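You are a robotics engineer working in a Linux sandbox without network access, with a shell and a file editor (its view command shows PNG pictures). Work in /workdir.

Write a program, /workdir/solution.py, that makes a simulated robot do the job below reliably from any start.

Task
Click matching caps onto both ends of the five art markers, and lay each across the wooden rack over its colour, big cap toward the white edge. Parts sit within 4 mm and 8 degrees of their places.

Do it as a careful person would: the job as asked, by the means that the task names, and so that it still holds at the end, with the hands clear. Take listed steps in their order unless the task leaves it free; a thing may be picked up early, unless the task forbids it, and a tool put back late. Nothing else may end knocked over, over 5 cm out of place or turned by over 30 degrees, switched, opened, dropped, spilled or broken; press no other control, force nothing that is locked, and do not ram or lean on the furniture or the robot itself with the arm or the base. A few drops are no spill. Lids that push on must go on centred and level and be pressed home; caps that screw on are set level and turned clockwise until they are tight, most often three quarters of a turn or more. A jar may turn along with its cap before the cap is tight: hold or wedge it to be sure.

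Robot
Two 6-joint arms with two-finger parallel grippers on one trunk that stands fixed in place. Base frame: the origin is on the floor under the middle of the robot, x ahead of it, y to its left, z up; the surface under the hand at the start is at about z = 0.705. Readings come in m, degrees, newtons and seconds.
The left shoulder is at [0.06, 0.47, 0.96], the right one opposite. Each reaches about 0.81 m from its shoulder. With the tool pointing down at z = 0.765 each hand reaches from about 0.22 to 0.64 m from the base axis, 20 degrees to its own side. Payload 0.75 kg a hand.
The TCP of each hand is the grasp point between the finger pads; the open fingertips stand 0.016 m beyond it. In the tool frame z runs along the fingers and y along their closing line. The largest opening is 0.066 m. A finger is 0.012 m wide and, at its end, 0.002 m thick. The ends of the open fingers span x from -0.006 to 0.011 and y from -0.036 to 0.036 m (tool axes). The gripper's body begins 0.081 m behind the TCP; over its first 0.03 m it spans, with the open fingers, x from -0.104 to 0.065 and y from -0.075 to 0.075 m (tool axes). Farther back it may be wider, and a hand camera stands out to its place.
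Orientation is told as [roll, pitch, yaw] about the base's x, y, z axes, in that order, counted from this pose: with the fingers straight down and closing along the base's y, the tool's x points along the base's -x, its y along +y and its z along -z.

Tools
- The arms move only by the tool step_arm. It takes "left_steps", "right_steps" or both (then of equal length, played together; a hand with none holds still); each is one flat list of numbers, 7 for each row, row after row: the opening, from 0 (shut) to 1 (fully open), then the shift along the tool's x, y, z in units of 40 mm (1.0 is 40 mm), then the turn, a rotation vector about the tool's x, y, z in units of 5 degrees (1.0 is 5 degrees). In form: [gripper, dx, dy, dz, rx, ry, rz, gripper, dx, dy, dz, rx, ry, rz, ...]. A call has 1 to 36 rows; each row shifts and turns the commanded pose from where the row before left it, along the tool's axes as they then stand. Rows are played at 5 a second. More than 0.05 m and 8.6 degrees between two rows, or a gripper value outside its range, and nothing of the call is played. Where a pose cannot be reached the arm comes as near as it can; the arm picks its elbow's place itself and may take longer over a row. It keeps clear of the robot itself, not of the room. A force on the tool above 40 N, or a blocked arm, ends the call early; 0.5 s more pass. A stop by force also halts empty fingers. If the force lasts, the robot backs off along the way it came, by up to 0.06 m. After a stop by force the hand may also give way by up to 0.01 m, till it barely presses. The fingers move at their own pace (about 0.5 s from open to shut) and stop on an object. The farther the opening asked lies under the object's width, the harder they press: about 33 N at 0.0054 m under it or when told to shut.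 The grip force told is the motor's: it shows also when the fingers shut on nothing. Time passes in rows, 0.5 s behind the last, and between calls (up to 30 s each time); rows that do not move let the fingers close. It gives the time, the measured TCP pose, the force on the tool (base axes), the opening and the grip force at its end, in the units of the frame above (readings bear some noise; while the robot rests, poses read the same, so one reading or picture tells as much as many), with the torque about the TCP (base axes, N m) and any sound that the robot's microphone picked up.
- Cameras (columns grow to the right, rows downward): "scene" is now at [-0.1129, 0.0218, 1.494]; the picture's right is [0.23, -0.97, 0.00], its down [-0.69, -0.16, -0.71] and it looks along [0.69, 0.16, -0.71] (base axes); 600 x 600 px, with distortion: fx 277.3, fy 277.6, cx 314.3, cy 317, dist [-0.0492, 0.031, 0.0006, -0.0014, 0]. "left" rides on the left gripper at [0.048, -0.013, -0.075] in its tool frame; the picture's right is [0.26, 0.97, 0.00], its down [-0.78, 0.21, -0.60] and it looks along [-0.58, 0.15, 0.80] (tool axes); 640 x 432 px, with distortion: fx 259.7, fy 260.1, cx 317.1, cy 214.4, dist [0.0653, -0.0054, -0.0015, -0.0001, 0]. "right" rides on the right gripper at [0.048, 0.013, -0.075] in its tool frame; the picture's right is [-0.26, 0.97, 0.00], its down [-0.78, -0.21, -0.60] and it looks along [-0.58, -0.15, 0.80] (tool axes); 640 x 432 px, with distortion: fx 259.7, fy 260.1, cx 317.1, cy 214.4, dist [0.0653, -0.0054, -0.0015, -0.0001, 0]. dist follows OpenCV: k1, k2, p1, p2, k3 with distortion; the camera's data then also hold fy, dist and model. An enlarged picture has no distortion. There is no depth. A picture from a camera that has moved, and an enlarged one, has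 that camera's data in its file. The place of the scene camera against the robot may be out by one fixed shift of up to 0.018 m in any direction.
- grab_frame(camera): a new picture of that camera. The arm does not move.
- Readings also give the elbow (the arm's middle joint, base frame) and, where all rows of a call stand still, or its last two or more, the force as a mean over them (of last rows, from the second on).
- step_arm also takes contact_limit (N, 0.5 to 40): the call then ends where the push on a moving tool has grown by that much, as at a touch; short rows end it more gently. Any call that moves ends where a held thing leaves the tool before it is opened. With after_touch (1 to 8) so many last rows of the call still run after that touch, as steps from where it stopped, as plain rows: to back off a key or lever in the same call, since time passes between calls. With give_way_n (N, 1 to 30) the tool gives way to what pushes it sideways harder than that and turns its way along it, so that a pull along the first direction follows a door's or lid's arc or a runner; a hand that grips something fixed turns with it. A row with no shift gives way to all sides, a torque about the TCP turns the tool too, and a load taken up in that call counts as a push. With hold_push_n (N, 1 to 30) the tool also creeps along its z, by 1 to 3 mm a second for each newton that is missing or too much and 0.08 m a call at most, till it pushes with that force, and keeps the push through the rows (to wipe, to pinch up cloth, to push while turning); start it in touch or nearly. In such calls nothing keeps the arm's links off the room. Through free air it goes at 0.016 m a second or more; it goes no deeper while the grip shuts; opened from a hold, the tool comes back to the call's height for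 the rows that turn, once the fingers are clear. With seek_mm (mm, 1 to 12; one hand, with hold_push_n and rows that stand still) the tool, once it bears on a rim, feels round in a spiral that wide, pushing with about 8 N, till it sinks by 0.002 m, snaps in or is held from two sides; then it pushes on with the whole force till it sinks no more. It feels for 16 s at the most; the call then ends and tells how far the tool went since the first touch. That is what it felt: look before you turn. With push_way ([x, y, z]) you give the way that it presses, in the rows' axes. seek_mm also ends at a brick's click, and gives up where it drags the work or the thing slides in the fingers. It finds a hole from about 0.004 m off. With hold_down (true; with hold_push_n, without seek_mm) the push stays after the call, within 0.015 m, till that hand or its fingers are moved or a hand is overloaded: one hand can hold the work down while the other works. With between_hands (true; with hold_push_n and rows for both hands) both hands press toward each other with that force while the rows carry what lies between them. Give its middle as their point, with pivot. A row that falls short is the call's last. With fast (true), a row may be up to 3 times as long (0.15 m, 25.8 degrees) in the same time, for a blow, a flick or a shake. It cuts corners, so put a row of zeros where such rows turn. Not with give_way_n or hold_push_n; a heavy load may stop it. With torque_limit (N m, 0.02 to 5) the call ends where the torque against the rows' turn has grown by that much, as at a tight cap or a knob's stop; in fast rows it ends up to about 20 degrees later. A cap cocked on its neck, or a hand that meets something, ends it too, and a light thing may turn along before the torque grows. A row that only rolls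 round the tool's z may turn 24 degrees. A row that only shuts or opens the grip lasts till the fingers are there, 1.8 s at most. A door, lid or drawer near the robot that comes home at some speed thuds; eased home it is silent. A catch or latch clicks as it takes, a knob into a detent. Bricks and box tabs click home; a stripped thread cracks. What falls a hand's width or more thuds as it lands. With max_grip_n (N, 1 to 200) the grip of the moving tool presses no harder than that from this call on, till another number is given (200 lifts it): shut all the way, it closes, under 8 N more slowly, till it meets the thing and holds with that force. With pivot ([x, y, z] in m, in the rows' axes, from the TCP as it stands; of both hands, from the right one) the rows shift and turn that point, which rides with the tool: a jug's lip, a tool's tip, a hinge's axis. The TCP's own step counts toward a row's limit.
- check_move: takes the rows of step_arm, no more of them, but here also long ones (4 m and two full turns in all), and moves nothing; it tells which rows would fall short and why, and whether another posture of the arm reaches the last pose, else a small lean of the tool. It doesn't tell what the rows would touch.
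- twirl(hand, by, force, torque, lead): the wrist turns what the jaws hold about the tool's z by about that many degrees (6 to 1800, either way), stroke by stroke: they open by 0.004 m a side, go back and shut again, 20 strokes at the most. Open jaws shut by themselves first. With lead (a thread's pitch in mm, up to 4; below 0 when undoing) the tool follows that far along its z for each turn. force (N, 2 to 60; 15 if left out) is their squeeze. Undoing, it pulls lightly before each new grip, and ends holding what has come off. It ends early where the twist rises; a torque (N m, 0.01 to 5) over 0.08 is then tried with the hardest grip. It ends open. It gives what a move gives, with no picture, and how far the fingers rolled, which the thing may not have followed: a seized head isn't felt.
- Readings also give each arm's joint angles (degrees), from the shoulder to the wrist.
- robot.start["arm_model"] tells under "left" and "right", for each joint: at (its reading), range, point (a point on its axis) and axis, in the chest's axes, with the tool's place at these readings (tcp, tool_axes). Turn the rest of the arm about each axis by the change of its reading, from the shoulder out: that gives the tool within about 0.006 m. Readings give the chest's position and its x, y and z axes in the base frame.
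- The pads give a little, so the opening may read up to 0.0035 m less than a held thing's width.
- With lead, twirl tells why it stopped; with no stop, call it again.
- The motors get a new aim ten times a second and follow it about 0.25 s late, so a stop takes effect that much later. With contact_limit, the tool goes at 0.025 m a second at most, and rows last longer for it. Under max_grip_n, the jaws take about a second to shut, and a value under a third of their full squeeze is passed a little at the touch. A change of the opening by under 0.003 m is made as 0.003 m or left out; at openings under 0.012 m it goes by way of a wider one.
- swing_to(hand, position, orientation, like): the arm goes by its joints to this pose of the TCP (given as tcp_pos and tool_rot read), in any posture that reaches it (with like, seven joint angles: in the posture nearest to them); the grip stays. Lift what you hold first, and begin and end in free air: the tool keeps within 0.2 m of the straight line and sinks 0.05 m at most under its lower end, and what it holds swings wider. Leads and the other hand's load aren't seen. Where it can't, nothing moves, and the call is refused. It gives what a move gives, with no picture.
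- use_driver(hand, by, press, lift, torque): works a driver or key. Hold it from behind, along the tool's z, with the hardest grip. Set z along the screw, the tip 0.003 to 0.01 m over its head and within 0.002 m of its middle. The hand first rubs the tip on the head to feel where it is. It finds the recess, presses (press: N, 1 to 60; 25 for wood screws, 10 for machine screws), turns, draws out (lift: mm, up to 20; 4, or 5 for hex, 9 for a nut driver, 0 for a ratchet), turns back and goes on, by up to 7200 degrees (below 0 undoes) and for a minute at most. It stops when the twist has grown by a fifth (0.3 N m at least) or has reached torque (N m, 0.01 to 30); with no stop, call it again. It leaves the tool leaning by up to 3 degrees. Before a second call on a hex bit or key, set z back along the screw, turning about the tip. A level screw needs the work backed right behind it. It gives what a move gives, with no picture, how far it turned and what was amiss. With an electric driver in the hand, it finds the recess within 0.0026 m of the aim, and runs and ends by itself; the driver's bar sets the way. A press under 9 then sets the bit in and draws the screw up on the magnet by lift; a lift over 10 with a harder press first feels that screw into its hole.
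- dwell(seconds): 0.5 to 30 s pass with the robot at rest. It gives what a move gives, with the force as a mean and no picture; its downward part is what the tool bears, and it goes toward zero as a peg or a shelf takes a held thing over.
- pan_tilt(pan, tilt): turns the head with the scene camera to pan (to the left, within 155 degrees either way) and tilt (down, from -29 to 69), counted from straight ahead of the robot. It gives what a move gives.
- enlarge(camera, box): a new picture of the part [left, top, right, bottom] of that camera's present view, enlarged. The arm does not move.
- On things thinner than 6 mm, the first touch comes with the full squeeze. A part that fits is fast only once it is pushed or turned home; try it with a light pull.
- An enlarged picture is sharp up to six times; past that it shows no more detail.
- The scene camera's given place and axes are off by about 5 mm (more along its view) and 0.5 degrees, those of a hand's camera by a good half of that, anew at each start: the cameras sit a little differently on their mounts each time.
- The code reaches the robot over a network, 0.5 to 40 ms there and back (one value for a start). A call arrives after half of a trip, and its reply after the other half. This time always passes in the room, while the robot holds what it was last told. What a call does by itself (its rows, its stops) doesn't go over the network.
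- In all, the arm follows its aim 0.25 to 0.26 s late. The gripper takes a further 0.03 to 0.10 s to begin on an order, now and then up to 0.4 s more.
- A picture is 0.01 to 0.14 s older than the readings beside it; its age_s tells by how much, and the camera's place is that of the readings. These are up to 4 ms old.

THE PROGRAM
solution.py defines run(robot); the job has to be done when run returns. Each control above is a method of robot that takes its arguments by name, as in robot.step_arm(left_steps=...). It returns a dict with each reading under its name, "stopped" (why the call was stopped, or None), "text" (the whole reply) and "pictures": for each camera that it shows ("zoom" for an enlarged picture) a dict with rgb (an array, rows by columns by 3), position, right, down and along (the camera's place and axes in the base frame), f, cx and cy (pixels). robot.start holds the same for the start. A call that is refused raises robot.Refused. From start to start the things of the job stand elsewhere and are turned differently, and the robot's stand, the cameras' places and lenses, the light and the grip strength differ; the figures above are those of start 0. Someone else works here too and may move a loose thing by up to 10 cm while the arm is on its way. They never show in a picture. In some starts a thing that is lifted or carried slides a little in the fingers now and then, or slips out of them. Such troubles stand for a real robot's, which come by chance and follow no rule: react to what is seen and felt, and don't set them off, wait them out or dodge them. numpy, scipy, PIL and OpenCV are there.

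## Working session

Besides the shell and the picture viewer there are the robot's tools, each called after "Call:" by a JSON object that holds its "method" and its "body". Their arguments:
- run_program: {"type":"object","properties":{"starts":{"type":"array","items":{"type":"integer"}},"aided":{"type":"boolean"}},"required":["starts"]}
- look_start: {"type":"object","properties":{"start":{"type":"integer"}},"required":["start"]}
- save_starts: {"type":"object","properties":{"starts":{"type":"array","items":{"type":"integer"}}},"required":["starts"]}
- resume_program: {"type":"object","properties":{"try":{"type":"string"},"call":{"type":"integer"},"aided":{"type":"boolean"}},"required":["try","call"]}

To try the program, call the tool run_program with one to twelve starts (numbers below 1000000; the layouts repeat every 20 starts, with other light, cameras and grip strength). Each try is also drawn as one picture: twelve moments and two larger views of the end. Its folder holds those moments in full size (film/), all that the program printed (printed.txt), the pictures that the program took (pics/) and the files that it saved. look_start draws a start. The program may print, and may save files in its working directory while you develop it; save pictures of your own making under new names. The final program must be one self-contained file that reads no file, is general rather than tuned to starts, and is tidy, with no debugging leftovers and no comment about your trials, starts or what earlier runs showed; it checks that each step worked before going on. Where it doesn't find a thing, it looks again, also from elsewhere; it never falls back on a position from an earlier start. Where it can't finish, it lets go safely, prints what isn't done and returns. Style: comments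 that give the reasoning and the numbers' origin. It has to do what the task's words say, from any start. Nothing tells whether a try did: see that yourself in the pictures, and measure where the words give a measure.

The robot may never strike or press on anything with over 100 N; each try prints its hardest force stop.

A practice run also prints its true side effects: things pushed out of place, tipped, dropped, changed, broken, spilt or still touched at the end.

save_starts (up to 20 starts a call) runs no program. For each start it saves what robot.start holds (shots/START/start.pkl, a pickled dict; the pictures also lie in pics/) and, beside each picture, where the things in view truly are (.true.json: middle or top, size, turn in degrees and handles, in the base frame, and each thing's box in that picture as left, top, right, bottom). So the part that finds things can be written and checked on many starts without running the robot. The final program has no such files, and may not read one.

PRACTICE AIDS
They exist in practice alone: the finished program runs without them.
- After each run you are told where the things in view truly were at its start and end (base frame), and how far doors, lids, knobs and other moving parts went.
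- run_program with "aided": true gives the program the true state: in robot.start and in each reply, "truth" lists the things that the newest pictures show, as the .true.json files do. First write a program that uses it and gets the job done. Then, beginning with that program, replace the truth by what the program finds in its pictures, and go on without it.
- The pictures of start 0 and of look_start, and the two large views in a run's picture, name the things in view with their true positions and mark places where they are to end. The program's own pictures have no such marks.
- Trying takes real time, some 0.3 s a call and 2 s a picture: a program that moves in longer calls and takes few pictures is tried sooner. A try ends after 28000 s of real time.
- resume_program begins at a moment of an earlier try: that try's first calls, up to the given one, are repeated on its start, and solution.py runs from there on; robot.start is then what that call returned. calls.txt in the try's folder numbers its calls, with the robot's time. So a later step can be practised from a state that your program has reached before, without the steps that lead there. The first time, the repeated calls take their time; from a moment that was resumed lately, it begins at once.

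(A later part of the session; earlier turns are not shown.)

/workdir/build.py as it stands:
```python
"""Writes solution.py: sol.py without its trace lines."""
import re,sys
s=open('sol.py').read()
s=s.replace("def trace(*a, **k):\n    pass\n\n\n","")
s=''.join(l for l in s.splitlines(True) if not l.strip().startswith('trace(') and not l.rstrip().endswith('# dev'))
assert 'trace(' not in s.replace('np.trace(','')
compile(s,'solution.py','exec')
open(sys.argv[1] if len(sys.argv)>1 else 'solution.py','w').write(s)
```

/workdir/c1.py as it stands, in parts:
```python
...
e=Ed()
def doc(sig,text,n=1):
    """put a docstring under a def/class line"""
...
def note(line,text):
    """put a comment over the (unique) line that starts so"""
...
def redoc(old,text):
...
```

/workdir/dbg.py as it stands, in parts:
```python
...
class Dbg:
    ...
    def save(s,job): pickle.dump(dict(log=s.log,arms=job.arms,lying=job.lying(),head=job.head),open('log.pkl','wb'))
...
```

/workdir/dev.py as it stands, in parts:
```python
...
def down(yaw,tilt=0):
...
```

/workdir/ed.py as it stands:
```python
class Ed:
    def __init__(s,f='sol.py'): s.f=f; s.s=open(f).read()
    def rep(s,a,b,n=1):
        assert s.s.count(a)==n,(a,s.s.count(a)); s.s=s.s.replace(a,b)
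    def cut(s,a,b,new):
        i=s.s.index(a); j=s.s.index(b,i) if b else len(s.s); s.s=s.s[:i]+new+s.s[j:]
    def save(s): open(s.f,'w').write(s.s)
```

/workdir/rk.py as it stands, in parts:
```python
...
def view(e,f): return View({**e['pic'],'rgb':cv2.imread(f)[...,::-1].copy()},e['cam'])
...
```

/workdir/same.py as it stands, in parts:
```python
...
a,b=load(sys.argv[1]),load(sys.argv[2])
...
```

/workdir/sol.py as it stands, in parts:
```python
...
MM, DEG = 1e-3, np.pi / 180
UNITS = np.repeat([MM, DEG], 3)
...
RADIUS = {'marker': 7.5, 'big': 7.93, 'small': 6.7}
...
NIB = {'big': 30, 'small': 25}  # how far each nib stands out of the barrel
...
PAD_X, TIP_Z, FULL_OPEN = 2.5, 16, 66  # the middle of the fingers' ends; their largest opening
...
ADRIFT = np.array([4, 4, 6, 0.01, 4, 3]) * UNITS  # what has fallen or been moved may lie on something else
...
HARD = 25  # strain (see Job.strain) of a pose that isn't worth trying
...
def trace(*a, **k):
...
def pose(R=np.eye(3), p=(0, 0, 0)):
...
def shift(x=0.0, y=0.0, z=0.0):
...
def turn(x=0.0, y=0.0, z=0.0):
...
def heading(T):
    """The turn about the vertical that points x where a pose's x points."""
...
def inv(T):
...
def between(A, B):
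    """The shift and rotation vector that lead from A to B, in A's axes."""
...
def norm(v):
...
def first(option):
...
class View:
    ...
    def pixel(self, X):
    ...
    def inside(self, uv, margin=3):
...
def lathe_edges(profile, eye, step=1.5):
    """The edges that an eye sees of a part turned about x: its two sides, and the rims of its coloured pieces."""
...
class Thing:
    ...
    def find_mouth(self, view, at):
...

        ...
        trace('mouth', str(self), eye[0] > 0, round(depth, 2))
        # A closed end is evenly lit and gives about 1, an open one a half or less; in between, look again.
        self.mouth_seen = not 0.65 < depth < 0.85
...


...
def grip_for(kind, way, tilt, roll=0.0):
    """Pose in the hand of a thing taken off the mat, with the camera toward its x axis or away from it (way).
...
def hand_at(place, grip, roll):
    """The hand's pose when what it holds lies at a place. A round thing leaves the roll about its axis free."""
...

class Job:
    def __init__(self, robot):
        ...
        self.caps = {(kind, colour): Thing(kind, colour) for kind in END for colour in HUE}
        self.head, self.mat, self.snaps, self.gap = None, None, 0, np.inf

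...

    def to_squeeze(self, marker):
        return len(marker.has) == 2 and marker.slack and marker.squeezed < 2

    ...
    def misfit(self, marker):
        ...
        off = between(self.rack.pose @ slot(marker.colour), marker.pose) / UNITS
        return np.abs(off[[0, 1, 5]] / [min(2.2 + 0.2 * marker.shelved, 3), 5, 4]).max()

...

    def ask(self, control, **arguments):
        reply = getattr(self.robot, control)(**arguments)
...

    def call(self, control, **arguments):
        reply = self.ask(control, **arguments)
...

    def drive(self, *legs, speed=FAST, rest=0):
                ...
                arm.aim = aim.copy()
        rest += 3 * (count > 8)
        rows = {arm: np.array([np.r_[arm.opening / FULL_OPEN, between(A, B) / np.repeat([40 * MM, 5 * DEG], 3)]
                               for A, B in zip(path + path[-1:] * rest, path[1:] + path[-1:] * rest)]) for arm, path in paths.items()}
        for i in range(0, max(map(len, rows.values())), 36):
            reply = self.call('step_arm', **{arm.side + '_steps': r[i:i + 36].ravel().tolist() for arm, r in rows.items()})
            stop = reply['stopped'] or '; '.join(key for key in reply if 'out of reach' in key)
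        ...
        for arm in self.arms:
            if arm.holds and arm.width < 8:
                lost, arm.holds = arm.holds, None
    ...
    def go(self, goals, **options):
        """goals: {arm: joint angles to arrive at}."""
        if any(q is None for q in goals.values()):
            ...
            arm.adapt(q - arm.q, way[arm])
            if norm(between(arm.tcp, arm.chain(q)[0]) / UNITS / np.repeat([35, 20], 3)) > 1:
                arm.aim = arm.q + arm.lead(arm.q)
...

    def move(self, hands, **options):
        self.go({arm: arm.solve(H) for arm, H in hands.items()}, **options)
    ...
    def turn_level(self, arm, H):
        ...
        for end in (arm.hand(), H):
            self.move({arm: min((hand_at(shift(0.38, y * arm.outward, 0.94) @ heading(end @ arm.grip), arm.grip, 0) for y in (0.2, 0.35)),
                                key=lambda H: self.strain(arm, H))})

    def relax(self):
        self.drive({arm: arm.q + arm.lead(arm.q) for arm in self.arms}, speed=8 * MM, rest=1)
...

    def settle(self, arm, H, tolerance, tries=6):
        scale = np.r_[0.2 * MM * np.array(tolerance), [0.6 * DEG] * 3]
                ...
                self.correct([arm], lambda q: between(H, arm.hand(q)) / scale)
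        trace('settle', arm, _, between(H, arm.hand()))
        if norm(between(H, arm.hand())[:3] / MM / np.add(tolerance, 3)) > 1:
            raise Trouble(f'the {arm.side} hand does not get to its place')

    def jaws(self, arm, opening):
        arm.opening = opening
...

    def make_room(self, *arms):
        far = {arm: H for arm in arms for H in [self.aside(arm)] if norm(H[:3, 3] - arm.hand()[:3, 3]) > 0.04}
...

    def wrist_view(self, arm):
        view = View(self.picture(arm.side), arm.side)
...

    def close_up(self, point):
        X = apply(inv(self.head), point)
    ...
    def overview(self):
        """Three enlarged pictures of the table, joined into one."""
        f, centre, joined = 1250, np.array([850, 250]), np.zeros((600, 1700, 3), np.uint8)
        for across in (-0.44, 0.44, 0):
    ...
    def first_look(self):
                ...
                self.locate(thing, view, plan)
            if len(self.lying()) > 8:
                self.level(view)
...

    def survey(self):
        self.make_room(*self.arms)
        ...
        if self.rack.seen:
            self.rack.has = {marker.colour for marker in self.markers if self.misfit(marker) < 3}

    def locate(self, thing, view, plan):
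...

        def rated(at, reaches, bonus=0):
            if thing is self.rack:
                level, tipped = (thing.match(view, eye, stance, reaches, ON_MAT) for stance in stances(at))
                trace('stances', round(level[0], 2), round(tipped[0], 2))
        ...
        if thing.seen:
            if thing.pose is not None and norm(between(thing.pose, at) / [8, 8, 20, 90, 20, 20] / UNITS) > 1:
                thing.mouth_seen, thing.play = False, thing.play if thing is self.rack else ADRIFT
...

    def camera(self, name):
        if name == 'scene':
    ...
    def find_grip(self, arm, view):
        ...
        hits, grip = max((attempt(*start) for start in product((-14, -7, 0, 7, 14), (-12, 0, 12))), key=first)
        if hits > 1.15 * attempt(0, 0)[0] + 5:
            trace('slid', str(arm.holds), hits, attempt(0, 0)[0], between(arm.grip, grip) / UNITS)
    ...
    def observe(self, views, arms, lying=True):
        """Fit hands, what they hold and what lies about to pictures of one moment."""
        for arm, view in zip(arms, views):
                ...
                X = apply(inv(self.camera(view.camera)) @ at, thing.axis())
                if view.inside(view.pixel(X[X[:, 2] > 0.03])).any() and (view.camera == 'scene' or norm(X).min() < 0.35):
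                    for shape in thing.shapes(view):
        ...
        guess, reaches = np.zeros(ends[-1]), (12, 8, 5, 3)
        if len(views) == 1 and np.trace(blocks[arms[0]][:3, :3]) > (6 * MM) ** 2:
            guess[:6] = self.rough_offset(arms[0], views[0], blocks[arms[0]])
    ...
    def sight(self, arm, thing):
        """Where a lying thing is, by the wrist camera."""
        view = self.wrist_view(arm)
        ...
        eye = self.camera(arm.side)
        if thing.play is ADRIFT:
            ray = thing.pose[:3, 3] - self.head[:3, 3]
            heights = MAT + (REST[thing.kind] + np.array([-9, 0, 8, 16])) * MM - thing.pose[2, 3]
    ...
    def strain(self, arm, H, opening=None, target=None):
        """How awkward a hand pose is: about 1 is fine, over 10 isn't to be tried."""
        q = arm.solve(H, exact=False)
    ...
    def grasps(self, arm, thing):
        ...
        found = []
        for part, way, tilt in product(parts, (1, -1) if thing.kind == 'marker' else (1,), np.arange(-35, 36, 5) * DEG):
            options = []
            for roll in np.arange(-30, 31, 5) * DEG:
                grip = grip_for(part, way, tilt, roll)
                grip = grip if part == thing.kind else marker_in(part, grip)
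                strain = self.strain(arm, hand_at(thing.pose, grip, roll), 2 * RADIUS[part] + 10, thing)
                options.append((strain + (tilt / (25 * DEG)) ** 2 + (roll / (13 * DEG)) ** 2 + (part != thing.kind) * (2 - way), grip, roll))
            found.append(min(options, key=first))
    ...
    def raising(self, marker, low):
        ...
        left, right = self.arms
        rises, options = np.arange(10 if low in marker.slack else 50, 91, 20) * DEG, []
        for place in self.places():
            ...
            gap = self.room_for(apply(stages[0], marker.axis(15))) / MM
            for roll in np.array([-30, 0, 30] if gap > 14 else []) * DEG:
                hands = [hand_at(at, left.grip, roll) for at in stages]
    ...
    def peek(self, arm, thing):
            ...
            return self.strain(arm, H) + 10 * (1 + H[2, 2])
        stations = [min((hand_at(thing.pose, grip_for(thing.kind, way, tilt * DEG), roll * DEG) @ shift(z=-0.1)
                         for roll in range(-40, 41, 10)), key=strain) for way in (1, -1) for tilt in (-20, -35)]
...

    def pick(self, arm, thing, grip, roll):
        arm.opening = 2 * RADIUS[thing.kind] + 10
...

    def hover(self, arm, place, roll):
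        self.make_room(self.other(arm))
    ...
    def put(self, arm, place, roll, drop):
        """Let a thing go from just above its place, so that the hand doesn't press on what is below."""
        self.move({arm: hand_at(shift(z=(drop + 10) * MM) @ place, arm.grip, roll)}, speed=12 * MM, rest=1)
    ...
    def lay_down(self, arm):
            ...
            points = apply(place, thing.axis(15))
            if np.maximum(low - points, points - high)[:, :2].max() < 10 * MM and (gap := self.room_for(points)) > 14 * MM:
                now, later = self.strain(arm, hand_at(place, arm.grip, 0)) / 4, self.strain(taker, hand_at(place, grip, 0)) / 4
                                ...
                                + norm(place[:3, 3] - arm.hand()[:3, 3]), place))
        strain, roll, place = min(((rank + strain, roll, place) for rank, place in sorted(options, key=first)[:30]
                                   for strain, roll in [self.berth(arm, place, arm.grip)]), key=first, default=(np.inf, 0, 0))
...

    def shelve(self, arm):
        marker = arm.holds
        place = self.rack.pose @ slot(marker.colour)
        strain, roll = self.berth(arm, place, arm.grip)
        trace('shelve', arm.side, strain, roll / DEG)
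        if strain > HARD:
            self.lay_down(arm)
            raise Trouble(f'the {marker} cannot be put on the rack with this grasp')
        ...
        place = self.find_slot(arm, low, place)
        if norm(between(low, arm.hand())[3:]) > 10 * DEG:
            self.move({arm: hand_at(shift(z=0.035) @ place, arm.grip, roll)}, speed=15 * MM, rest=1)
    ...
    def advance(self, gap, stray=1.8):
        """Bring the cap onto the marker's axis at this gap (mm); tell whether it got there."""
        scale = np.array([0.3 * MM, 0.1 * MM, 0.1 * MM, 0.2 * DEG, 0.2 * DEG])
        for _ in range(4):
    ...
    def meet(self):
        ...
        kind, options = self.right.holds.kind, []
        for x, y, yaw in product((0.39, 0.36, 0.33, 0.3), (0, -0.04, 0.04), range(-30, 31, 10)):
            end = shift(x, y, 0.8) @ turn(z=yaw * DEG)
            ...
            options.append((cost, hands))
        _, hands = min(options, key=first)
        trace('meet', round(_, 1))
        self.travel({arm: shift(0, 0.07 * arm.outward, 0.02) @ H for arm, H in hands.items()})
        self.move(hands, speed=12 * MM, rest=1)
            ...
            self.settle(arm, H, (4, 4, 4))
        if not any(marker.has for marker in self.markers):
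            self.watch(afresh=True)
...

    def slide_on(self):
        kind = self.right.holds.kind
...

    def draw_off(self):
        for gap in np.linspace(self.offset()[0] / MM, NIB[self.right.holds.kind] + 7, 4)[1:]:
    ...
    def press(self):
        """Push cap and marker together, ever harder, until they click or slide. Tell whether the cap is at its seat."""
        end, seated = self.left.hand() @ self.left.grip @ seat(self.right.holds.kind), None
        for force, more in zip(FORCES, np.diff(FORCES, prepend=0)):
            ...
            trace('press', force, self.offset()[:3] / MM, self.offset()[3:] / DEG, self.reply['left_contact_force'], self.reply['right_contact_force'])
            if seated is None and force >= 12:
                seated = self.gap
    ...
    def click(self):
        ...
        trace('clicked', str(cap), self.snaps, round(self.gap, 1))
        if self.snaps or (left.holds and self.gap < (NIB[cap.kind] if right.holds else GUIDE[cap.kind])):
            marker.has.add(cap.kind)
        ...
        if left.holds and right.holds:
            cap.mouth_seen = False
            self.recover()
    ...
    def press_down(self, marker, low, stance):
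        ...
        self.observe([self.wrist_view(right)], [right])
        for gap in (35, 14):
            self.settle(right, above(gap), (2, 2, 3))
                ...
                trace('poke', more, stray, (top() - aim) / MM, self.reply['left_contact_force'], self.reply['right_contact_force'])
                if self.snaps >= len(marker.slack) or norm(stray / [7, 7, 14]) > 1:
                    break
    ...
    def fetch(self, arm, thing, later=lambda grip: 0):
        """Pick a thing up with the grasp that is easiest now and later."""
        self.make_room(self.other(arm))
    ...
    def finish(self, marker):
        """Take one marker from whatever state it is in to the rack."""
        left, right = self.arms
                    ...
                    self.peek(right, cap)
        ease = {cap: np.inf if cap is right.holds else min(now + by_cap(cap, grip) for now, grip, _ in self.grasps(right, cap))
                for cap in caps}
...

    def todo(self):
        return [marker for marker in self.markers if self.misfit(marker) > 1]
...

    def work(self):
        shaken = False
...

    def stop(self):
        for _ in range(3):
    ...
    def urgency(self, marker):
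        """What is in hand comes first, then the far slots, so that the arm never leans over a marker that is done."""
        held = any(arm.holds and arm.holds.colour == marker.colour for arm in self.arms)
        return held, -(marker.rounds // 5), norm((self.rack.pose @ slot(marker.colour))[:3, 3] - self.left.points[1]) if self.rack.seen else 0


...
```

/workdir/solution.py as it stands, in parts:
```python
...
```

```bash
cd /workdir && cp sol.py old/sol_c2.py && cat > c3.py <<'EOF'
from c1 import *
e.rep("# A closed end is evenly lit and gives about 1, an open one a half or less; in between, look again.",
      "# A closed end is evenly lit and gives 1 or more, an open one 0.6 or less; in between, look again.")
doc("class Job:", "The two arms, the things, and all the steps of the work.")
note("        self.head, self.mat, self.snaps, self.gap = None", "The head camera's pose; the corners of the mat's used part; clicks heard; the held cap's gap to its seat (mm).")
doc("    def to_squeeze(self, marker):", "Whether a marker has both caps on, but one is still to be pressed home on the mat.")
note("        return np.abs(off[[0, 1, 5]] / [min(2.2", "Along the slot, 2.2 mm is about what the head camera resolves, and grows to 3 with each laying so that the\n"
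     "work ends. Beyond 5 mm across or 4 degrees of turn, the marker can't be in both of its notches.")

# moving
doc("    def ask(self, control, **arguments):", "Use a control, and listen for caps that click.")
doc("    def call(self, control, **arguments):", "Use a control that moves something, and read the arms.")
note("        rest += 3 * (count > 8)", "After a long leg the arm is still catching up with its aim.")
note("        rows = {arm: np.array([np.r_[arm.opening", "step_arm counts in 40 mm and 5 degrees, and takes 36 rows a call.")
note("            if arm.holds and arm.width < 8:", "The thinnest part is 13 mm thick, and the pads give 3.5 mm at most.")
redoc("goals: {arm: joint angles to arrive at}.", "Arrive at {arm: joint angles}. First take up the joints' friction, so that all of them start together.")
note("            if norm(between(arm.tcp, arm.chain(q)[0]) / UNITS", "Sag and friction explain a centimetre or two and some degrees; more means that something is in the way.")
doc("    def move(self, hands, **options):", "Bring the hands to {arm: true pose}.")
note("            self.move({arm: min((hand_at(shift(0.38, y * arm.outward", "@@") if 0 else None
doc("    def relax(self):", "Stop pushing: command both arms to where they are.")
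doc("    def settle(self, arm, H, tolerance, tries=6):", "Creep to a pose until within a tolerance (mm along the tool's axes), sparing the shoulder where possible.")
e.rep("        trace('settle', arm, _, between(H, arm.hand()))", "        trace('settle', arm, _, between(H, arm.hand()))")
note("        if norm(between(H, arm.hand())[:3] / MM / np.add(tolerance, 3)) > 1:", "The fingers, the notches and the soft joints forgive another 3 mm.")
doc("    def jaws(self, arm, opening):", "Open or shut (mm) and wait for the fingers.")
doc("    def make_room(self, *arms):", "Send these hands aside, unless they are there already.")

# looking
doc("    def wrist_view(self, arm):", "A wrist camera's picture. The first one of an empty hand also tells where the camera sits against the fingers.")
doc("    def close_up(self, point):", "The head camera's sharpest view of a point: 100 of its 600 pixels, which is the sixfold enlargement.")
note("        f, centre, joined = 1250", "Each is enlarged 4.5 times; side by side they span the mat and a margin round it.")
note("            if len(self.lying()) > 8:", "Over half of the 16 things are enough for this; the rest are searched for when they are needed.")
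doc("    def survey(self):", "With the hands aside, find where everything is now, and whether the loose caps are still on.")
note("            self.rack.has = {marker.colour for marker", "Three times the accepted error still hides the slot's patch.")
note("            if thing is self.rack:\n                level, tipped", "@@") if 0 else None
e.rep("        def rated(at, reaches, bonus=0):\n", '        def rated(at, reaches, bonus=0):\n            """A guess fitted and scored. It loses where a like thing lies, or where a wrist camera has found nothing."""\n')
note("            if thing.pose is not None and norm(between(thing.pose, at) / [8, 8, 20", "Farther off than a fit can err: it has been moved, and what was known of how it lies no longer holds.")
doc("    def camera(self, name):", "A camera's true pose.")
note("        if hits > 1.15 * attempt(0, 0)[0] + 5:", "@@") if 0 else None
redoc("Fit hands, what they hold and what lies about to pictures of one moment.",
      "Fit the hands, what they hold and (with lying) what lies about to pictures of one moment, and learn from it.\n"
      "Gives the fitted poses, and the share of each thing's outline that was found.")
note("                if view.inside(view.pixel(X[X[:, 2] > 0.03])).any() and", "Beyond 0.35 m, a marker is only some ten pixels thick in a wrist view.")
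note("        if len(views) == 1 and np.trace(", "A hand that may be 6 mm off could lock on to the wrong edges of a 15 mm part: place it by colours first.")
redoc("Where a lying thing is, by the wrist camera.", "Where a lying thing is, by the wrist camera. It is trouble if it isn't where it was.")
note("        if thing.play is ADRIFT:\n            ray", "The head camera only gave its sight line: it may lie on the table, on the mat, or on top of something.")

# planning
redoc("How awkward a hand pose is: about 1 is fine, over 10 isn't to be tried.",
      "How awkward a hand pose is: about 1 is fine, and from HARD on it isn't tried. It grows as the elbow straightens,\n"
      "a joint nears its end or the gripper nears the trunk; with an opening, also as the hand comes within 4 mm\n"
      "of anything but its target.")
e.rep("            options = []\n            for roll in np.arange(-30, 31, 5) * DEG:\n                grip = grip_for(part",
      "            options = []\n            for roll in np.arange(-30, 31, 5) * DEG:\n                grip = grip_for(part")
note("        for part, way, tilt in product(parts,", "A cap is always taken with the camera toward its mouth, so that it can watch the nib go in.")
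note("                options.append((strain + (tilt / (25 * DEG)) ** 2", "Upright grasps hold best; a roll costs more than a tilt, as it lifts one finger toward the part's top.")
note("        rises, options = np.arange(10 if low", "@@") if 0 else None
note("            for roll in np.array([-30, 0, 30] if gap > 14", "14 mm leave room for a barrel's radius and a finger.")

# handling
note("        stations = [min((hand_at(thing.pose, grip_for(thing.kind, way, tilt", "The camera looks back under the hand, so a hand 0.1 m off and tilted away from an end faces that end.")
doc("    def pick(self, arm, thing, grip, roll):", "Take a lying thing, after a last look from 35 mm above it; then look how it sits in the fingers.\n"
    "The jaws open only 5 mm a side beyond it, to pass between its neighbours.")
doc("    def hover(self, arm, place, roll):", "Carry what is held to 65 mm over a place, which clears a marker on the rack.")
redoc("Let a thing go from just above its place, so that the hand doesn't press on what is below.",
      "Let a thing go from just above its place (drop, mm), so that the hand doesn't press on what is below.")
note("            if np.maximum(low - points, points - high)[:, :2].max() < 10 * MM", "The mat reaches at least a centimetre beyond the outermost parts.")
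note("        strain, roll, place = min(((rank + strain, roll, place)", "Only the likeliest spots get the slow check for the fingers' room.")
doc("    def shelve(self, arm):", "Lay the held marker in its slot. The notches centre it over the last 2.5 mm; only its place along them is ours.")
note("        if norm(between(low, arm.hand())[3:]) > 10 * DEG:", "The hand's errors change with its posture, so after a leant look they are measured again upright.")

# capping
redoc("Bring the cap onto the marker's axis at this gap (mm); tell whether it got there.",
      "Bring the cap to this gap and within stray of the marker's axis (both mm). False if something holds it back.")
note("        scale = np.array([0.3 * MM, 0.1 * MM", "Being in line matters more than the gap.")
note("        for x, y, yaw in product((0.39, 0.36, 0.33, 0.3)", "Midway between the shoulders, and low over the mat in case something falls. The grippers' bodies are wider\n"
     "than the two grips are apart, so the hands roll 93 degrees apart; their cameras then also see different sides.")
e.rep("        _, hands = min(options, key=first)\n        trace('meet', round(_, 1))\n", "        hands = min(options, key=first)[1]\n")
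note("        if not any(marker.has for marker in self.markers):", "Until the first cap is on, the errors in this posture are unknown: measure them while still far apart.")
doc("    def slide_on(self):", "Thread the cap over the nib in short steps, measuring before the nib's tip and twice on the way.")
doc("    def draw_off(self):", "Take the cap straight back off the nib.")
redoc("Push cap and marker together, ever harder, until they click or slide. Tell whether the cap is at its seat.",
      "Push cap and marker together, ever harder, until they click or slide. Tell whether the cap is at its seat.\n"
      "The force readings are mostly friction, so the push is set by the joints' springs instead.")
note("            if seated is None and force >= 12:", "12 N overcome the arms' friction. A cap that is still 4 mm off by then has caught on something, and\n"
     "hands that close in by 3.5 mm more without a click are sliding along the parts.")
note("        if self.snaps or (left.holds and self.gap < (NIB", "A cap that is over the nib without a click stays on, to be pressed home later.")
note("            cap.mouth_seen = False", "It may be the wrong way round.")
note("        for gap in (35, 14):", "The cap's end is only 13 to 16 mm wide: measure twice on the way down.")
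note("                if self.snaps >= len(marker.slack) or norm(stray / [7, 7, 14]) > 1:", "Stop before the fingertips slide off the cap's end; until then, steer them back with 0.3 N a millimetre.")
note("        if strain > HARD:\n            arm = min(self.arms, key=lambda arm: self.grasps(arm, marker)[0][0])", "Where the left hand can't take it in that grip, it is first laid somewhere better.")

# the job
redoc("Pick a thing up with the grasp that is easiest now and later.", "Pick a thing up with the grasp that is easiest now and later. later(grip): the strain of what comes next.")
redoc("Take one marker from whatever state it is in to the rack.",
      "Take one marker from whatever state it is in to the rack. After a detour it returns early, to be called anew.")
note("        place = self.rack.pose @ slot(marker.colour)\n\n        def by_barrel", "Which hand can lay it on the rack depends on how the rack is turned: the left by the barrel, or the right\nby the last cap.")
note("        ease = {cap: np.inf if cap is right.holds", "The cap by which the right hand could best do that goes on last.")
doc("    def todo(self):", "The markers that aren't capped and in place.")
doc("    def work(self):", "Survey and do the next marker until all are done, or have used up their rounds.")
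doc("    def stop(self):", "Lay down whatever is still held, and take the hands clear.")
redoc("What is in hand comes first, then the far slots, so that the arm never leans over a marker that is done.",
      "What is in hand comes first, and one that keeps failing lets the others go ahead. Otherwise the far slots\n"
      "come first, so that the arm doesn't lean over a marker that is done.")
e.save()
EOF
sed -i '/if 0 else None/d' c3.py && python3 c3.py && python3 same.py old/sol_c2.py sol.py && python3 build.py /tmp/b.py && python3 -m pyflakes /tmp/b.py; awk 'length>130' /tmp/b.py | wc -l;  awk 'length>130' /tmp/b.py | cut -c1-170
```

```text
## Job.meet
-    _, hands = min(options, key=first)
-    trace('meet', round(_, 1))
+    hands = min(options, key=first)[1]
10
    (65, 35, -68), (25, 80, -81), (-25, 80, -81), (-62, 30, -95), (-115, 30, -95), (-115, 30, -120), (53, 37, -170), (-53, 37, -170))])
    rows = lathe_edges([(-69, RADIUS['small'], -49, RADIUS['small'], 'c'), (51, RADIUS['big'], 77, RADIUS['big'], 'c')], eye - middle)
                               for A, B in zip(path + path[-1:] * rest, path[1:] + path[-1:] * rest)]) for arm, path in paths.items()}
            self.move({arm: min((hand_at(shift(0.38, y * arm.outward, 0.94) @ heading(end @ arm.grip), arm.grip, 0) for y in (0.2, 0.35)),
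                options.append((strain + (tilt / (25 * DEG)) ** 2 + (roll / (13 * DEG)) ** 2 + (part != thing.kind) * (2 - way), grip, roll))
            hands = {self.left: end @ turn(x=-48 * DEG) @ inv(seat(kind)) @ inv(self.left.grip), self.right: cap @ inv(self.right.grip)}
            cost = sum(self.effort(arm, H) for arm, H in hands.items()) + ((x - 0.39) / 0.08) ** 2 + (y / 0.06) ** 2 + (yaw / 12) ** 2
        strain, grip, roll = min(((now + min(later(grip), HARD), grip, roll) for now, grip, roll in self.grasps(arm, thing)), key=first)
            arm = min(self.arms, key=lambda arm: min(now + min(by_barrel(arm, grip), HARD) for now, grip, _ in self.grasps(arm, marker)))
        return held, -(marker.rounds // 5), norm((self.rack.pose @ slot(marker.colour))[:3, 3] - self.left.points[1]) if self.rack.seen else 0
python3.13: No module named pyflakes
```

```bash
cd /workdir && cat > c4.py <<'EOF'
from c1 import *
e.rep("""    (65, 35, -68), (25, 80, -81), (-25, 80, -81), (-62, 30, -95), (-115, 30, -95), (-115, 30, -120), (53, 37, -170), (-53, 37, -170))])""",
"""    (65, 35, -68), (25, 80, -81), (-25, 80, -81), (-62, 30, -95),
    (-115, 30, -95), (-115, 30, -120), (53, 37, -170), (-53, 37, -170))])""")
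e.rep("""    rows = lathe_edges([(-69, RADIUS['small'], -49, RADIUS['small'], 'c'), (51, RADIUS['big'], 77, RADIUS['big'], 'c')], eye - middle)
""","""    small, big = RADIUS['small'], RADIUS['big']
    rows = lathe_edges([(-69, small, -49, small, 'c'), (51, big, 77, big, 'c')], eye - middle)
""")
e.rep("""        rows = {arm: np.array([np.r_[arm.opening / FULL_OPEN, between(A, B) / np.repeat([40 * MM, 5 * DEG], 3)]
                               for A, B in zip(path + path[-1:] * rest, path[1:] + path[-1:] * rest)]) for arm, path in paths.items()}
""","""        rows = {arm: np.array([np.r_[arm.opening / FULL_OPEN, between(A, B) / np.repeat([40 * MM, 5 * DEG], 3)]
                               for A, B in zip(path + path[-1:] * rest, path[1:] + path[-1:] * rest)])
                for arm, path in paths.items()}
""")
e.rep("""            self.move({arm: min((hand_at(shift(0.38, y * arm.outward, 0.94) @ heading(end @ arm.grip), arm.grip, 0) for y in (0.2, 0.35)),
                                key=lambda H: self.strain(arm, H))})
""","""            places = [shift(0.38, y * arm.outward, 0.94) @ heading(end @ arm.grip) for y in (0.2, 0.35)]
            self.move({arm: min((hand_at(place, arm.grip, 0) for place in places), key=lambda H: self.strain(arm, H))})
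""")
e.rep("""                options.append((strain + (tilt / (25 * DEG)) ** 2 + (roll / (13 * DEG)) ** 2 + (part != thing.kind) * (2 - way), grip, roll))
""","""                strain += (tilt / (25 * DEG)) ** 2 + (roll / (13 * DEG)) ** 2 + (part != thing.kind) * (2 - way)
                options.append((strain, grip, roll))
""")
e.rep("""            hands = {self.left: end @ turn(x=-48 * DEG) @ inv(seat(kind)) @ inv(self.left.grip), self.right: cap @ inv(self.right.grip)}
            cost = sum(self.effort(arm, H) for arm, H in hands.items()) + ((x - 0.39) / 0.08) ** 2 + (y / 0.06) ** 2 + (yaw / 12) ** 2
            options.append((cost, hands))
""","""            hands = {self.left: end @ turn(x=-48 * DEG) @ inv(seat(kind)) @ inv(self.left.grip),
                     self.right: cap @ inv(self.right.grip)}
            detour = ((x - 0.39) / 0.08) ** 2 + (y / 0.06) ** 2 + (yaw / 12) ** 2
            options.append((sum(self.effort(arm, H) for arm, H in hands.items()) + detour, hands))
""")
e.rep("""        strain, grip, roll = min(((now + min(later(grip), HARD), grip, roll) for now, grip, roll in self.grasps(arm, thing)), key=first)
""","""        options = [(now + min(later(grip), HARD), grip, roll) for now, grip, roll in self.grasps(arm, thing)]
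        strain, grip, roll = min(options, key=first)
""")
e.rep("""            arm = min(self.arms, key=lambda arm: min(now + min(by_barrel(arm, grip), HARD) for now, grip, _ in self.grasps(arm, marker)))
""","""            arm = min(self.arms, key=lambda arm: min(now + min(by_barrel(arm, grip), HARD)
                                                     for now, grip, _ in self.grasps(arm, marker)))
""")
e.rep("""        return held, -(marker.rounds // 5), norm((self.rack.pose @ slot(marker.colour))[:3, 3] - self.left.points[1]) if self.rack.seen else 0
""","""        far = norm((self.rack.pose @ slot(marker.colour))[:3, 3] - self.left.points[1]) if self.rack.seen else 0
        return held, -(marker.rounds // 5), far
""")
e.save()
EOF
python3 c4.py && python3 same.py old/sol_c2.py sol.py | cut -c1-120; python3 build.py /tmp/b.py; python3 - <<'EOF'
import ast,re,collections
s=open('/tmp/b.py').read(); t=ast.parse(s)
names=collections.Counter(re.findall(r'[A-Za-z_]\w*',re.sub(r'#.*','',s)))
defs=set()
for n in ast.walk(t):
    if isinstance(n,(ast.FunctionDef,ast.ClassDef)): defs.add(n.name)
    if isinstance(n,ast.Name) and isinstance(n.ctx,ast.Store): defs.add(n.id)
    if isinstance(n,ast.Attribute) and isinstance(n.ctx,ast.Store): defs.add(n.attr)
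print([d for d in defs if names[d]<2])
for f in ast.walk(t):
    if isinstance(f,ast.FunctionDef):
        st={n.id for n in ast.walk(f) if isinstance(n,ast.Name) and isinstance(n.ctx,ast.Store)}|{a.arg for a in f.args.args}
        ld={n.id for n in ast.walk(f) if isinstance(n,ast.Name) and isinstance(n.ctx,ast.Load)}
        if st-ld-{'_','self'}: print(f.name,st-ld)
print([l for l in s.splitlines() if re.search(r'trial|start \d|earlier run|dev\b|debug',l)])
EOF
```

```text
## Job.fetch
-    strain, grip, roll = min(((now + min(later(grip), HARD), grip, roll) for now, grip, roll in self.grasps(arm, thing)
+    options = [(now + min(later(grip), HARD), grip, roll) for now, grip, roll in self.grasps(arm, thing)]
+    strain, grip, roll = min(options, key=first)
## Job.grasps
-            options.append((strain + (tilt / (25 * DEG)) ** 2 + (roll / (13 * DEG)) ** 2 + (part != thing.kind) * (2 - 
+            strain += (tilt / (25 * DEG)) ** 2 + (roll / (13 * DEG)) ** 2 + (part != thing.kind) * (2 - way)
+            options.append((strain, grip, roll))
## Job.meet
-        cost = sum((self.effort(arm, H) for arm, H in hands.items())) + ((x - 0.39) / 0.08) ** 2 + (y / 0.06) ** 2 + (y
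-        options.append((cost, hands))
-    _, hands = min(options, key=first)
-    trace('meet', round(_, 1))
+        detour = ((x - 0.39) / 0.08) ** 2 + (y / 0.06) ** 2 + (yaw / 12) ** 2
+        options.append((sum((self.effort(arm, H) for arm, H in hands.items())) + detour, hands))
+    hands = min(options, key=first)[1]
## Job.turn_level
-        self.move({arm: min((hand_at(shift(0.38, y * arm.outward, 0.94) @ heading(end @ arm.grip), arm.grip, 0) for y i
+        places = [shift(0.38, y * arm.outward, 0.94) @ heading(end @ arm.grip) for y in (0.2, 0.35)]
+        self.move({arm: min((hand_at(place, arm.grip, 0) for place in places), key=lambda H: self.strain(arm, H))})
## Job.urgency
-    return (held, -(marker.rounds // 5), norm((self.rack.pose @ slot(marker.colour))[:3, 3] - self.left.points[1]) if s
+    far = norm((self.rack.pose @ slot(marker.colour))[:3, 3] - self.left.points[1]) if self.rack.seen else 0
+    return (held, -(marker.rounds // 5), far)
## flanks
-    rows = lathe_edges([(-69, RADIUS['small'], -49, RADIUS['small'], 'c'), (51, RADIUS['big'], 77, RADIUS['big'], 'c')]
+    small, big = (RADIUS['small'], RADIUS['big'])
+    rows = lathe_edges([(-69, small, -49, small, 'c'), (51, big, 77, big, 'c')], eye - middle)
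['__str__', 'run']
[]
```

```bash
cd /workdir && python3 build.py && cp solution.py old/solution_f1.py && cp sol.py old/sol_f1.py && wc -l solution.py
```

```text
1737 solution.py
```

Call:
{"method": "run_program", "body": {"starts": [105,112,113,115,100,101]}}

```text
start 105: the program ran to its end; ended at 1306 s after 911 calls; force stops 0; side effects: none; picture: runs/035_start105/film.png
truly, at the start (base frame, m): wooden marker rack middle [0.564, 0.073, 0.727], turned -74.0 degrees; red art marker middle [0.472, 0.345, 0.721], turned 92.0 degrees; yellow art marker middle [0.381, 0.34, 0.721], turned 101.0 degrees; green art marker middle [0.32, 0.325, 0.721], turned 93.0 degrees; blue art marker middle [0.529, 0.33, 0.721], turned 99.0 degrees; purple art marker middle [0.427, 0.32, 0.721], turned 97.0 degrees; big red art marker cap middle [0.42, -0.033, 0.722], turned 101.0 degrees; small red art marker cap middle [0.36, -0.141, 0.721], turned 105.0 degrees; big yellow art marker cap middle [0.314, -0.038, 0.722], turned 90.0 degrees; small yellow art marker cap middle [0.518, -0.145, 0.721], turned 82.0 degrees; big green art marker cap middle [0.522, -0.038, 0.722], turned 104.0 degrees; small green art marker cap middle [0.417, -0.15, 0.721], turned 86.0 degrees; big blue art marker cap middle [0.372, -0.053, 0.722], turned 110.0 degrees; small blue art marker cap middle [0.463, -0.135, 0.721], turned 100.0 degrees; big purple art marker cap middle [0.465, -0.048, 0.722], turned 86.0 degrees; small purple art marker cap middle [0.316, -0.147, 0.721], turned 90.0 degrees
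truly, at the end (base frame, m): wooden marker rack middle [0.564, 0.073, 0.727], turned -74.0 degrees; red art marker middle [0.414, 0.211, 0.722], turned -93.0 degrees; yellow art marker middle [0.596, 0.076, 0.739], turned 9.0 degrees; green art marker middle [0.566, 0.067, 0.739], turned -75.0 degrees; blue art marker middle [0.535, 0.057, 0.739], turned -156.0 degrees; purple art marker middle [0.504, 0.049, 0.739], turned 4.0 degrees; big red art marker cap middle [0.421, -0.065, 0.723], turned -2.0 degrees; small red art marker cap middle [0.36, -0.141, 0.721], turned 10.0 degrees; big yellow art marker cap middle [0.609, 0.03, 0.74], turned 16.0 degrees; small yellow art marker cap middle [0.576, 0.149, 0.738], turned -164.0 degrees; big green art marker cap middle [0.579, 0.02, 0.74], turned 15.0 degrees; small green art marker cap middle [0.546, 0.139, 0.737], turned -164.0 degrees; big blue art marker cap middle [0.548, 0.011, 0.74], turned 15.0 degrees; small blue art marker cap middle [0.515, 0.129, 0.738], turned -165.0 degrees; big purple art marker cap middle [0.517, 0.003, 0.74], turned 16.0 degrees; small purple art marker cap middle [0.484, 0.122, 0.737], turned -164.0 degrees
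the big red cap has not gone on: looking again
out of reach: looking again
out of reach: looking again
out of reach: looking again
out of reach: looking again
out of reach: looking again
out of reach: looking again
out of reach: looking again
out of reach: looking again
out of reach: looking again
out of reach: looking again
out of reach: looking again
red marker: not done: its big cap is not on, its small cap is not on, it is not in its place on the rack
yellow marker: done
green marker: done
blue marker: done
purple marker: done

start 112: the program ran to its end; ended at 1064 s after 730 calls; force stops 0; side effects: none; picture: runs/035_start112/film.png
truly, at the start (base frame, m): wooden marker rack middle [0.498, 0.065, 0.726], turned -125.0 degrees; red art marker middle [0.422, 0.245, 0.721], turned 105.0 degrees; yellow art marker middle [0.331, 0.24, 0.721], turned 114.0 degrees; green art marker middle [0.27, 0.225, 0.721], turned 106.0 degrees; blue art marker middle [0.479, 0.23, 0.721], turned 112.0 degrees; purple art marker middle [0.377, 0.22, 0.721], turned 110.0 degrees; big red art marker cap middle [0.37, -0.133, 0.722], turned 116.0 degrees; small red art marker cap middle [0.31, -0.241, 0.721], turned 107.0 degrees; big yellow art marker cap middle [0.264, -0.138, 0.722], turned 106.0 degrees; small yellow art marker cap middle [0.468, -0.245, 0.721], turned 84.0 degrees; big green art marker cap middle [0.472, -0.138, 0.722], turned 119.0 degrees; small green art marker cap middle [0.367, -0.25, 0.721], turned 88.0 degrees; big blue art marker cap middle [0.322, -0.153, 0.722], turned 124.0 degrees; small blue art marker cap middle [0.413, -0.235, 0.721], turned 102.0 degrees; big purple art marker cap middle [0.415, -0.148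, 0.722], turned 102.0 degrees; small purple art marker cap middle [0.266, -0.247, 0.721], turned 92.0 degrees
truly, at the end (base frame, m): wooden marker rack middle [0.498, 0.065, 0.726], turned -124.0 degrees; red art marker middle [0.547, 0.023, 0.738], turned 146.0 degrees; yellow art marker middle [0.52, 0.041, 0.738], turned -35.0 degrees; green art marker middle [0.494, 0.059, 0.738], turned -34.0 degrees; blue art marker middle [0.467, 0.077, 0.738], turned -34.0 degrees; purple art marker middle [0.441, 0.095, 0.738], turned -34.0 degrees; big red art marker cap middle [0.519, -0.017, 0.738], turned 145.0 degrees; small red art marker cap middle [0.589, 0.085, 0.738], turned -35.0 degrees; big yellow art marker cap middle [0.493, 0.001, 0.738], turned -35.0 degrees; small yellow art marker cap middle [0.563, 0.103, 0.738], turned 146.0 degrees; big green art marker cap middle [0.466, 0.019, 0.738], turned -35.0 degrees; small green art marker cap middle [0.536, 0.12, 0.738], turned 146.0 degrees; big blue art marker cap middle [0.44, 0.037, 0.738], turned -34.0 degrees; small blue art marker cap middle [0.51, 0.139, 0.738], turned 146.0 degrees; big purple art marker cap middle [0.414, 0.055, 0.738], turned -35.0 degrees; small purple art marker cap middle [0.483, 0.157, 0.738], turned 146.0 degrees
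red marker: done
yellow marker: done
green marker: done
blue marker: done
purple marker: done

start 113: the program ran to its end; ended at 1109 s after 729 calls; force stops 0; side effects: none; picture: runs/035_start113/film.png
truly, at the start (base frame, m): wooden marker rack middle [0.524, 0.059, 0.726], turned -152.0 degrees; red art marker middle [0.572, 0.295, 0.721], turned 88.0 degrees; yellow art marker middle [0.481, 0.29, 0.721], turned 97.0 degrees; green art marker middle [0.42, 0.275, 0.721], turned 89.0 degrees; blue art marker middle [0.629, 0.28, 0.721], turned 95.0 degrees; purple art marker middle [0.527, 0.27, 0.721], turned 93.0 degrees; big red art marker cap middle [0.52, -0.083, 0.722], turned 96.0 degrees; small red art marker cap middle [0.46, -0.191, 0.721], turned 105.0 degrees; big yellow art marker cap middle [0.414, -0.088, 0.722], turned 85.0 degrees; small yellow art marker cap middle [0.618, -0.195, 0.721], turned 82.0 degrees; big green art marker cap middle [0.622, -0.088, 0.722], turned 99.0 degrees; small green art marker cap middle [0.517, -0.2, 0.721], turned 86.0 degrees; big blue art marker cap middle [0.472, -0.103, 0.722], turned 106.0 degrees; small blue art marker cap middle [0.563, -0.185, 0.721], turned 100.0 degrees; big purple art marker cap middle [0.565, -0.098, 0.722], turned 81.0 degrees; small purple art marker cap middle [0.416, -0.197, 0.721], turned 90.0 degrees
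truly, at the end (base frame, m): wooden marker rack middle [0.524, 0.059, 0.726], turned -152.0 degrees; red art marker middle [0.546, -0.002, 0.738], turned 118.0 degrees; yellow art marker middle [0.532, 0.027, 0.738], turned 118.0 degrees; green art marker middle [0.517, 0.055, 0.738], turned 54.0 degrees; blue art marker middle [0.503, 0.084, 0.738], turned 0.0 degrees; purple art marker middle [0.487, 0.112, 0.738], turned 117.0 degrees; big red art marker cap middle [0.503, -0.024, 0.738], turned 118.0 degrees; small red art marker cap middle [0.612, 0.033, 0.738], turned -62.0 degrees; big yellow art marker cap middle [0.489, 0.004, 0.738], turned 117.0 degrees; small yellow art marker cap middle [0.598, 0.061, 0.738], turned -62.0 degrees; big green art marker cap middle [0.474, 0.033, 0.738], turned -62.0 degrees; small green art marker cap middle [0.583, 0.09, 0.738], turned 118.0 degrees; big blue art marker cap middle [0.46, 0.061, 0.738], turned -62.0 degrees; small blue art marker cap middle [0.569, 0.118, 0.738], turned 118.0 degrees; big purple art marker cap middle [0.445, 0.09, 0.738], turned -62.0 degrees; small purple art marker cap middle [0.554, 0.147, 0.738], turned 118.0 degrees
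red marker: done
yellow marker: done
green marker: done
blue marker: done
purple marker: done

start 115: the program ran to its end; ended at 1045 s after 725 calls; force stops 0; side effects: none; picture: runs/035_start115/film.png
truly, at the start (base frame, m): wooden marker rack middle [0.459, 0.076, 0.726], turned -1.0 degrees; red art marker middle [0.572, 0.295, 0.721], turned 79.0 degrees; yellow art marker middle [0.481, 0.29, 0.721], turned 88.0 degrees; green art marker middle [0.42, 0.275, 0.721], turned 80.0 degrees; blue art marker middle [0.629, 0.28, 0.721], turned 86.0 degrees; purple art marker middle [0.527, 0.27, 0.721], turned 84.0 degrees; big red art marker cap middle [0.52, -0.083, 0.722], turned 85.0 degrees; small red art marker cap middle [0.46, -0.191, 0.721], turned 104.0 degrees; big yellow art marker cap middle [0.414, -0.088, 0.722], turned 74.0 degrees; small yellow art marker cap middle [0.618, -0.195, 0.721], turned 81.0 degrees; big green art marker cap middle [0.623, -0.088, 0.722], turned 88.0 degrees; small green art marker cap middle [0.517, -0.2, 0.721], turned 85.0 degrees; big blue art marker cap middle [0.472, -0.102, 0.722], turned 94.0 degrees; small blue art marker cap middle [0.563, -0.185, 0.721], turned 99.0 degrees; big purple art marker cap middle [0.565, -0.098, 0.722], turned 70.0 degrees; small purple art marker cap middle [0.416, -0.197, 0.721], turned 89.0 degrees
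truly, at the end (base frame, m): wooden marker rack middle [0.459, 0.076, 0.726], turned -1.0 degrees; red art marker middle [0.468, 0.14, 0.738], turned 89.0 degrees; yellow art marker middle [0.467, 0.108, 0.738], turned 89.0 degrees; green art marker middle [0.466, 0.076, 0.738], turned -91.0 degrees; blue art marker middle [0.466, 0.044, 0.738], turned -91.0 degrees; purple art marker middle [0.465, 0.012, 0.738], turned 169.0 degrees; big red art marker cap middle [0.516, 0.138, 0.738], turned 89.0 degrees; small red art marker cap middle [0.393, 0.141, 0.738], turned -91.0 degrees; big yellow art marker cap middle [0.515, 0.106, 0.738], turned 89.0 degrees; small yellow art marker cap middle [0.392, 0.109, 0.738], turned -91.0 degrees; big green art marker cap middle [0.514, 0.074, 0.738], turned 89.0 degrees; small green art marker cap middle [0.391, 0.077, 0.738], turned -91.0 degrees; big blue art marker cap middle [0.513, 0.042, 0.738], turned 89.0 degrees; small blue art marker cap middle [0.391, 0.045, 0.738], turned -91.0 degrees; big purple art marker cap middle [0.513, 0.01, 0.738], turned 89.0 degrees; small purple art marker cap middle [0.39, 0.013, 0.738], turned -91.0 degrees
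red marker: done
yellow marker: done
green marker: done
blue marker: done
purple marker: done

start 100: the program ran to its end; ended at 1119 s after 765 calls; force stops 0; side effects: none; picture: runs/035_start100/film.png
truly, at the start (base frame, m): wooden marker rack middle [0.455, 0.094, 0.726], turned 7.0 degrees; red art marker middle [0.472, 0.295, 0.721], turned 92.0 degrees; yellow art marker middle [0.381, 0.29, 0.721], turned 101.0 degrees; green art marker middle [0.32, 0.275, 0.721], turned 93.0 degrees; blue art marker middle [0.529, 0.28, 0.721], turned 99.0 degrees; purple art marker middle [0.427, 0.27, 0.721], turned 97.0 degrees; big red art marker cap middle [0.42, -0.083, 0.722], turned 101.0 degrees; small red art marker cap middle [0.36, -0.191, 0.721], turned 105.0 degrees; big yellow art marker cap middle [0.314, -0.088, 0.722], turned 90.0 degrees; small yellow art marker cap middle [0.518, -0.195, 0.721], turned 82.0 degrees; big green art marker cap middle [0.522, -0.088, 0.722], turned 105.0 degrees; small green art marker cap middle [0.417, -0.2, 0.721], turned 86.0 degrees; big blue art marker cap middle [0.372, -0.103, 0.722], turned 111.0 degrees; small blue art marker cap middle [0.463, -0.185, 0.721], turned 100.0 degrees; big purple art marker cap middle [0.465, -0.098, 0.722], turned 86.0 degrees; small purple art marker cap middle [0.316, -0.197, 0.721], turned 90.0 degrees
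truly, at the end (base frame, m): wooden marker rack middle [0.455, 0.094, 0.726], turned 7.0 degrees; red art marker middle [0.454, 0.158, 0.738], turned 97.0 degrees; yellow art marker middle [0.459, 0.126, 0.738], turned -84.0 degrees; green art marker middle [0.463, 0.095, 0.738], turned -83.0 degrees; blue art marker middle [0.466, 0.063, 0.738], turned -83.0 degrees; purple art marker middle [0.47, 0.031, 0.738], turned -165.0 degrees; big red art marker cap middle [0.501, 0.164, 0.738], turned 97.0 degrees; small red art marker cap middle [0.379, 0.149, 0.738], turned -83.0 degrees; big yellow art marker cap middle [0.506, 0.132, 0.738], turned 97.0 degrees; small yellow art marker cap middle [0.384, 0.117, 0.738], turned -83.0 degrees; big green art marker cap middle [0.511, 0.101, 0.738], turned 97.0 degrees; small green art marker cap middle [0.389, 0.086, 0.738], turned -83.0 degrees; big blue art marker cap middle [0.514, 0.069, 0.738], turned 97.0 degrees; small blue art marker cap middle [0.392, 0.054, 0.738], turned -83.0 degrees; big purple art marker cap middle [0.518, 0.037, 0.738], turned 97.0 degrees; small purple art marker cap middle [0.396, 0.022, 0.738], turned -83.0 degrees
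red marker: done
yellow marker: done
green marker: done
blue marker: done
purple marker: done

start 101: the program ran to its end; ended at 1056 s after 715 calls; force stops 0; side effects: none; picture: runs/035_start101/film.png
truly, at the start (base frame, m): wooden marker rack middle [0.544, 0.035, 0.726], turned 7.0 degrees; red art marker middle [0.527, 0.222, 0.721], turned 97.0 degrees; yellow art marker middle [0.437, 0.218, 0.721], turned 106.0 degrees; green art marker middle [0.375, 0.203, 0.721], turned 98.0 degrees; blue art marker middle [0.585, 0.207, 0.721], turned 104.0 degrees; purple art marker middle [0.482, 0.198, 0.721], turned 102.0 degrees; big red art marker cap middle [0.473, -0.155, 0.722], turned 107.0 degrees; small red art marker cap middle [0.413, -0.262, 0.721], turned 105.0 degrees; big yellow art marker cap middle [0.367, -0.16, 0.722], turned 96.0 degrees; small yellow art marker cap middle [0.571, -0.268, 0.721], turned 82.0 degrees; big green art marker cap middle [0.576, -0.161, 0.722], turned 110.0 degrees; small green art marker cap middle [0.47, -0.272, 0.721], turned 86.0 degrees; big blue art marker cap middle [0.425, -0.174, 0.722], turned 116.0 degrees; small blue art marker cap middle [0.516, -0.258, 0.721], turned 100.0 degrees; big purple art marker cap middle [0.518, -0.17, 0.722], turned 92.0 degrees; small purple art marker cap middle [0.369, -0.269, 0.721], turned 90.0 degrees
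truly, at the end (base frame, m): wooden marker rack middle [0.545, 0.035, 0.726], turned 7.0 degrees; red art marker middle [0.543, 0.099, 0.738], turned -83.0 degrees; yellow art marker middle [0.548, 0.068, 0.738], turned -83.0 degrees; green art marker middle [0.554, 0.036, 0.738], turned -83.0 degrees; blue art marker middle [0.557, 0.004, 0.738], turned 97.0 degrees; purple art marker middle [0.561, -0.028, 0.738], turned 97.0 degrees; big red art marker cap middle [0.591, 0.105, 0.738], turned 97.0 degrees; small red art marker cap middle [0.469, 0.09, 0.738], turned -83.0 degrees; big yellow art marker cap middle [0.596, 0.073, 0.738], turned 97.0 degrees; small yellow art marker cap middle [0.474, 0.058, 0.738], turned -83.0 degrees; big green art marker cap middle [0.601, 0.042, 0.738], turned 97.0 degrees; small green art marker cap middle [0.479, 0.027, 0.738], turned -83.0 degrees; big blue art marker cap middle [0.604, 0.01, 0.738], turned -83.0 degrees; small blue art marker cap middle [0.482, -0.005, 0.738], turned 97.0 degrees; big purple art marker cap middle [0.608, -0.022, 0.738], turned -83.0 degrees; small purple art marker cap middle [0.486, -0.037, 0.738], turned 97.0 degrees
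red marker: done
yellow marker: done
green marker: done
blue marker: done
purple marker: done
```

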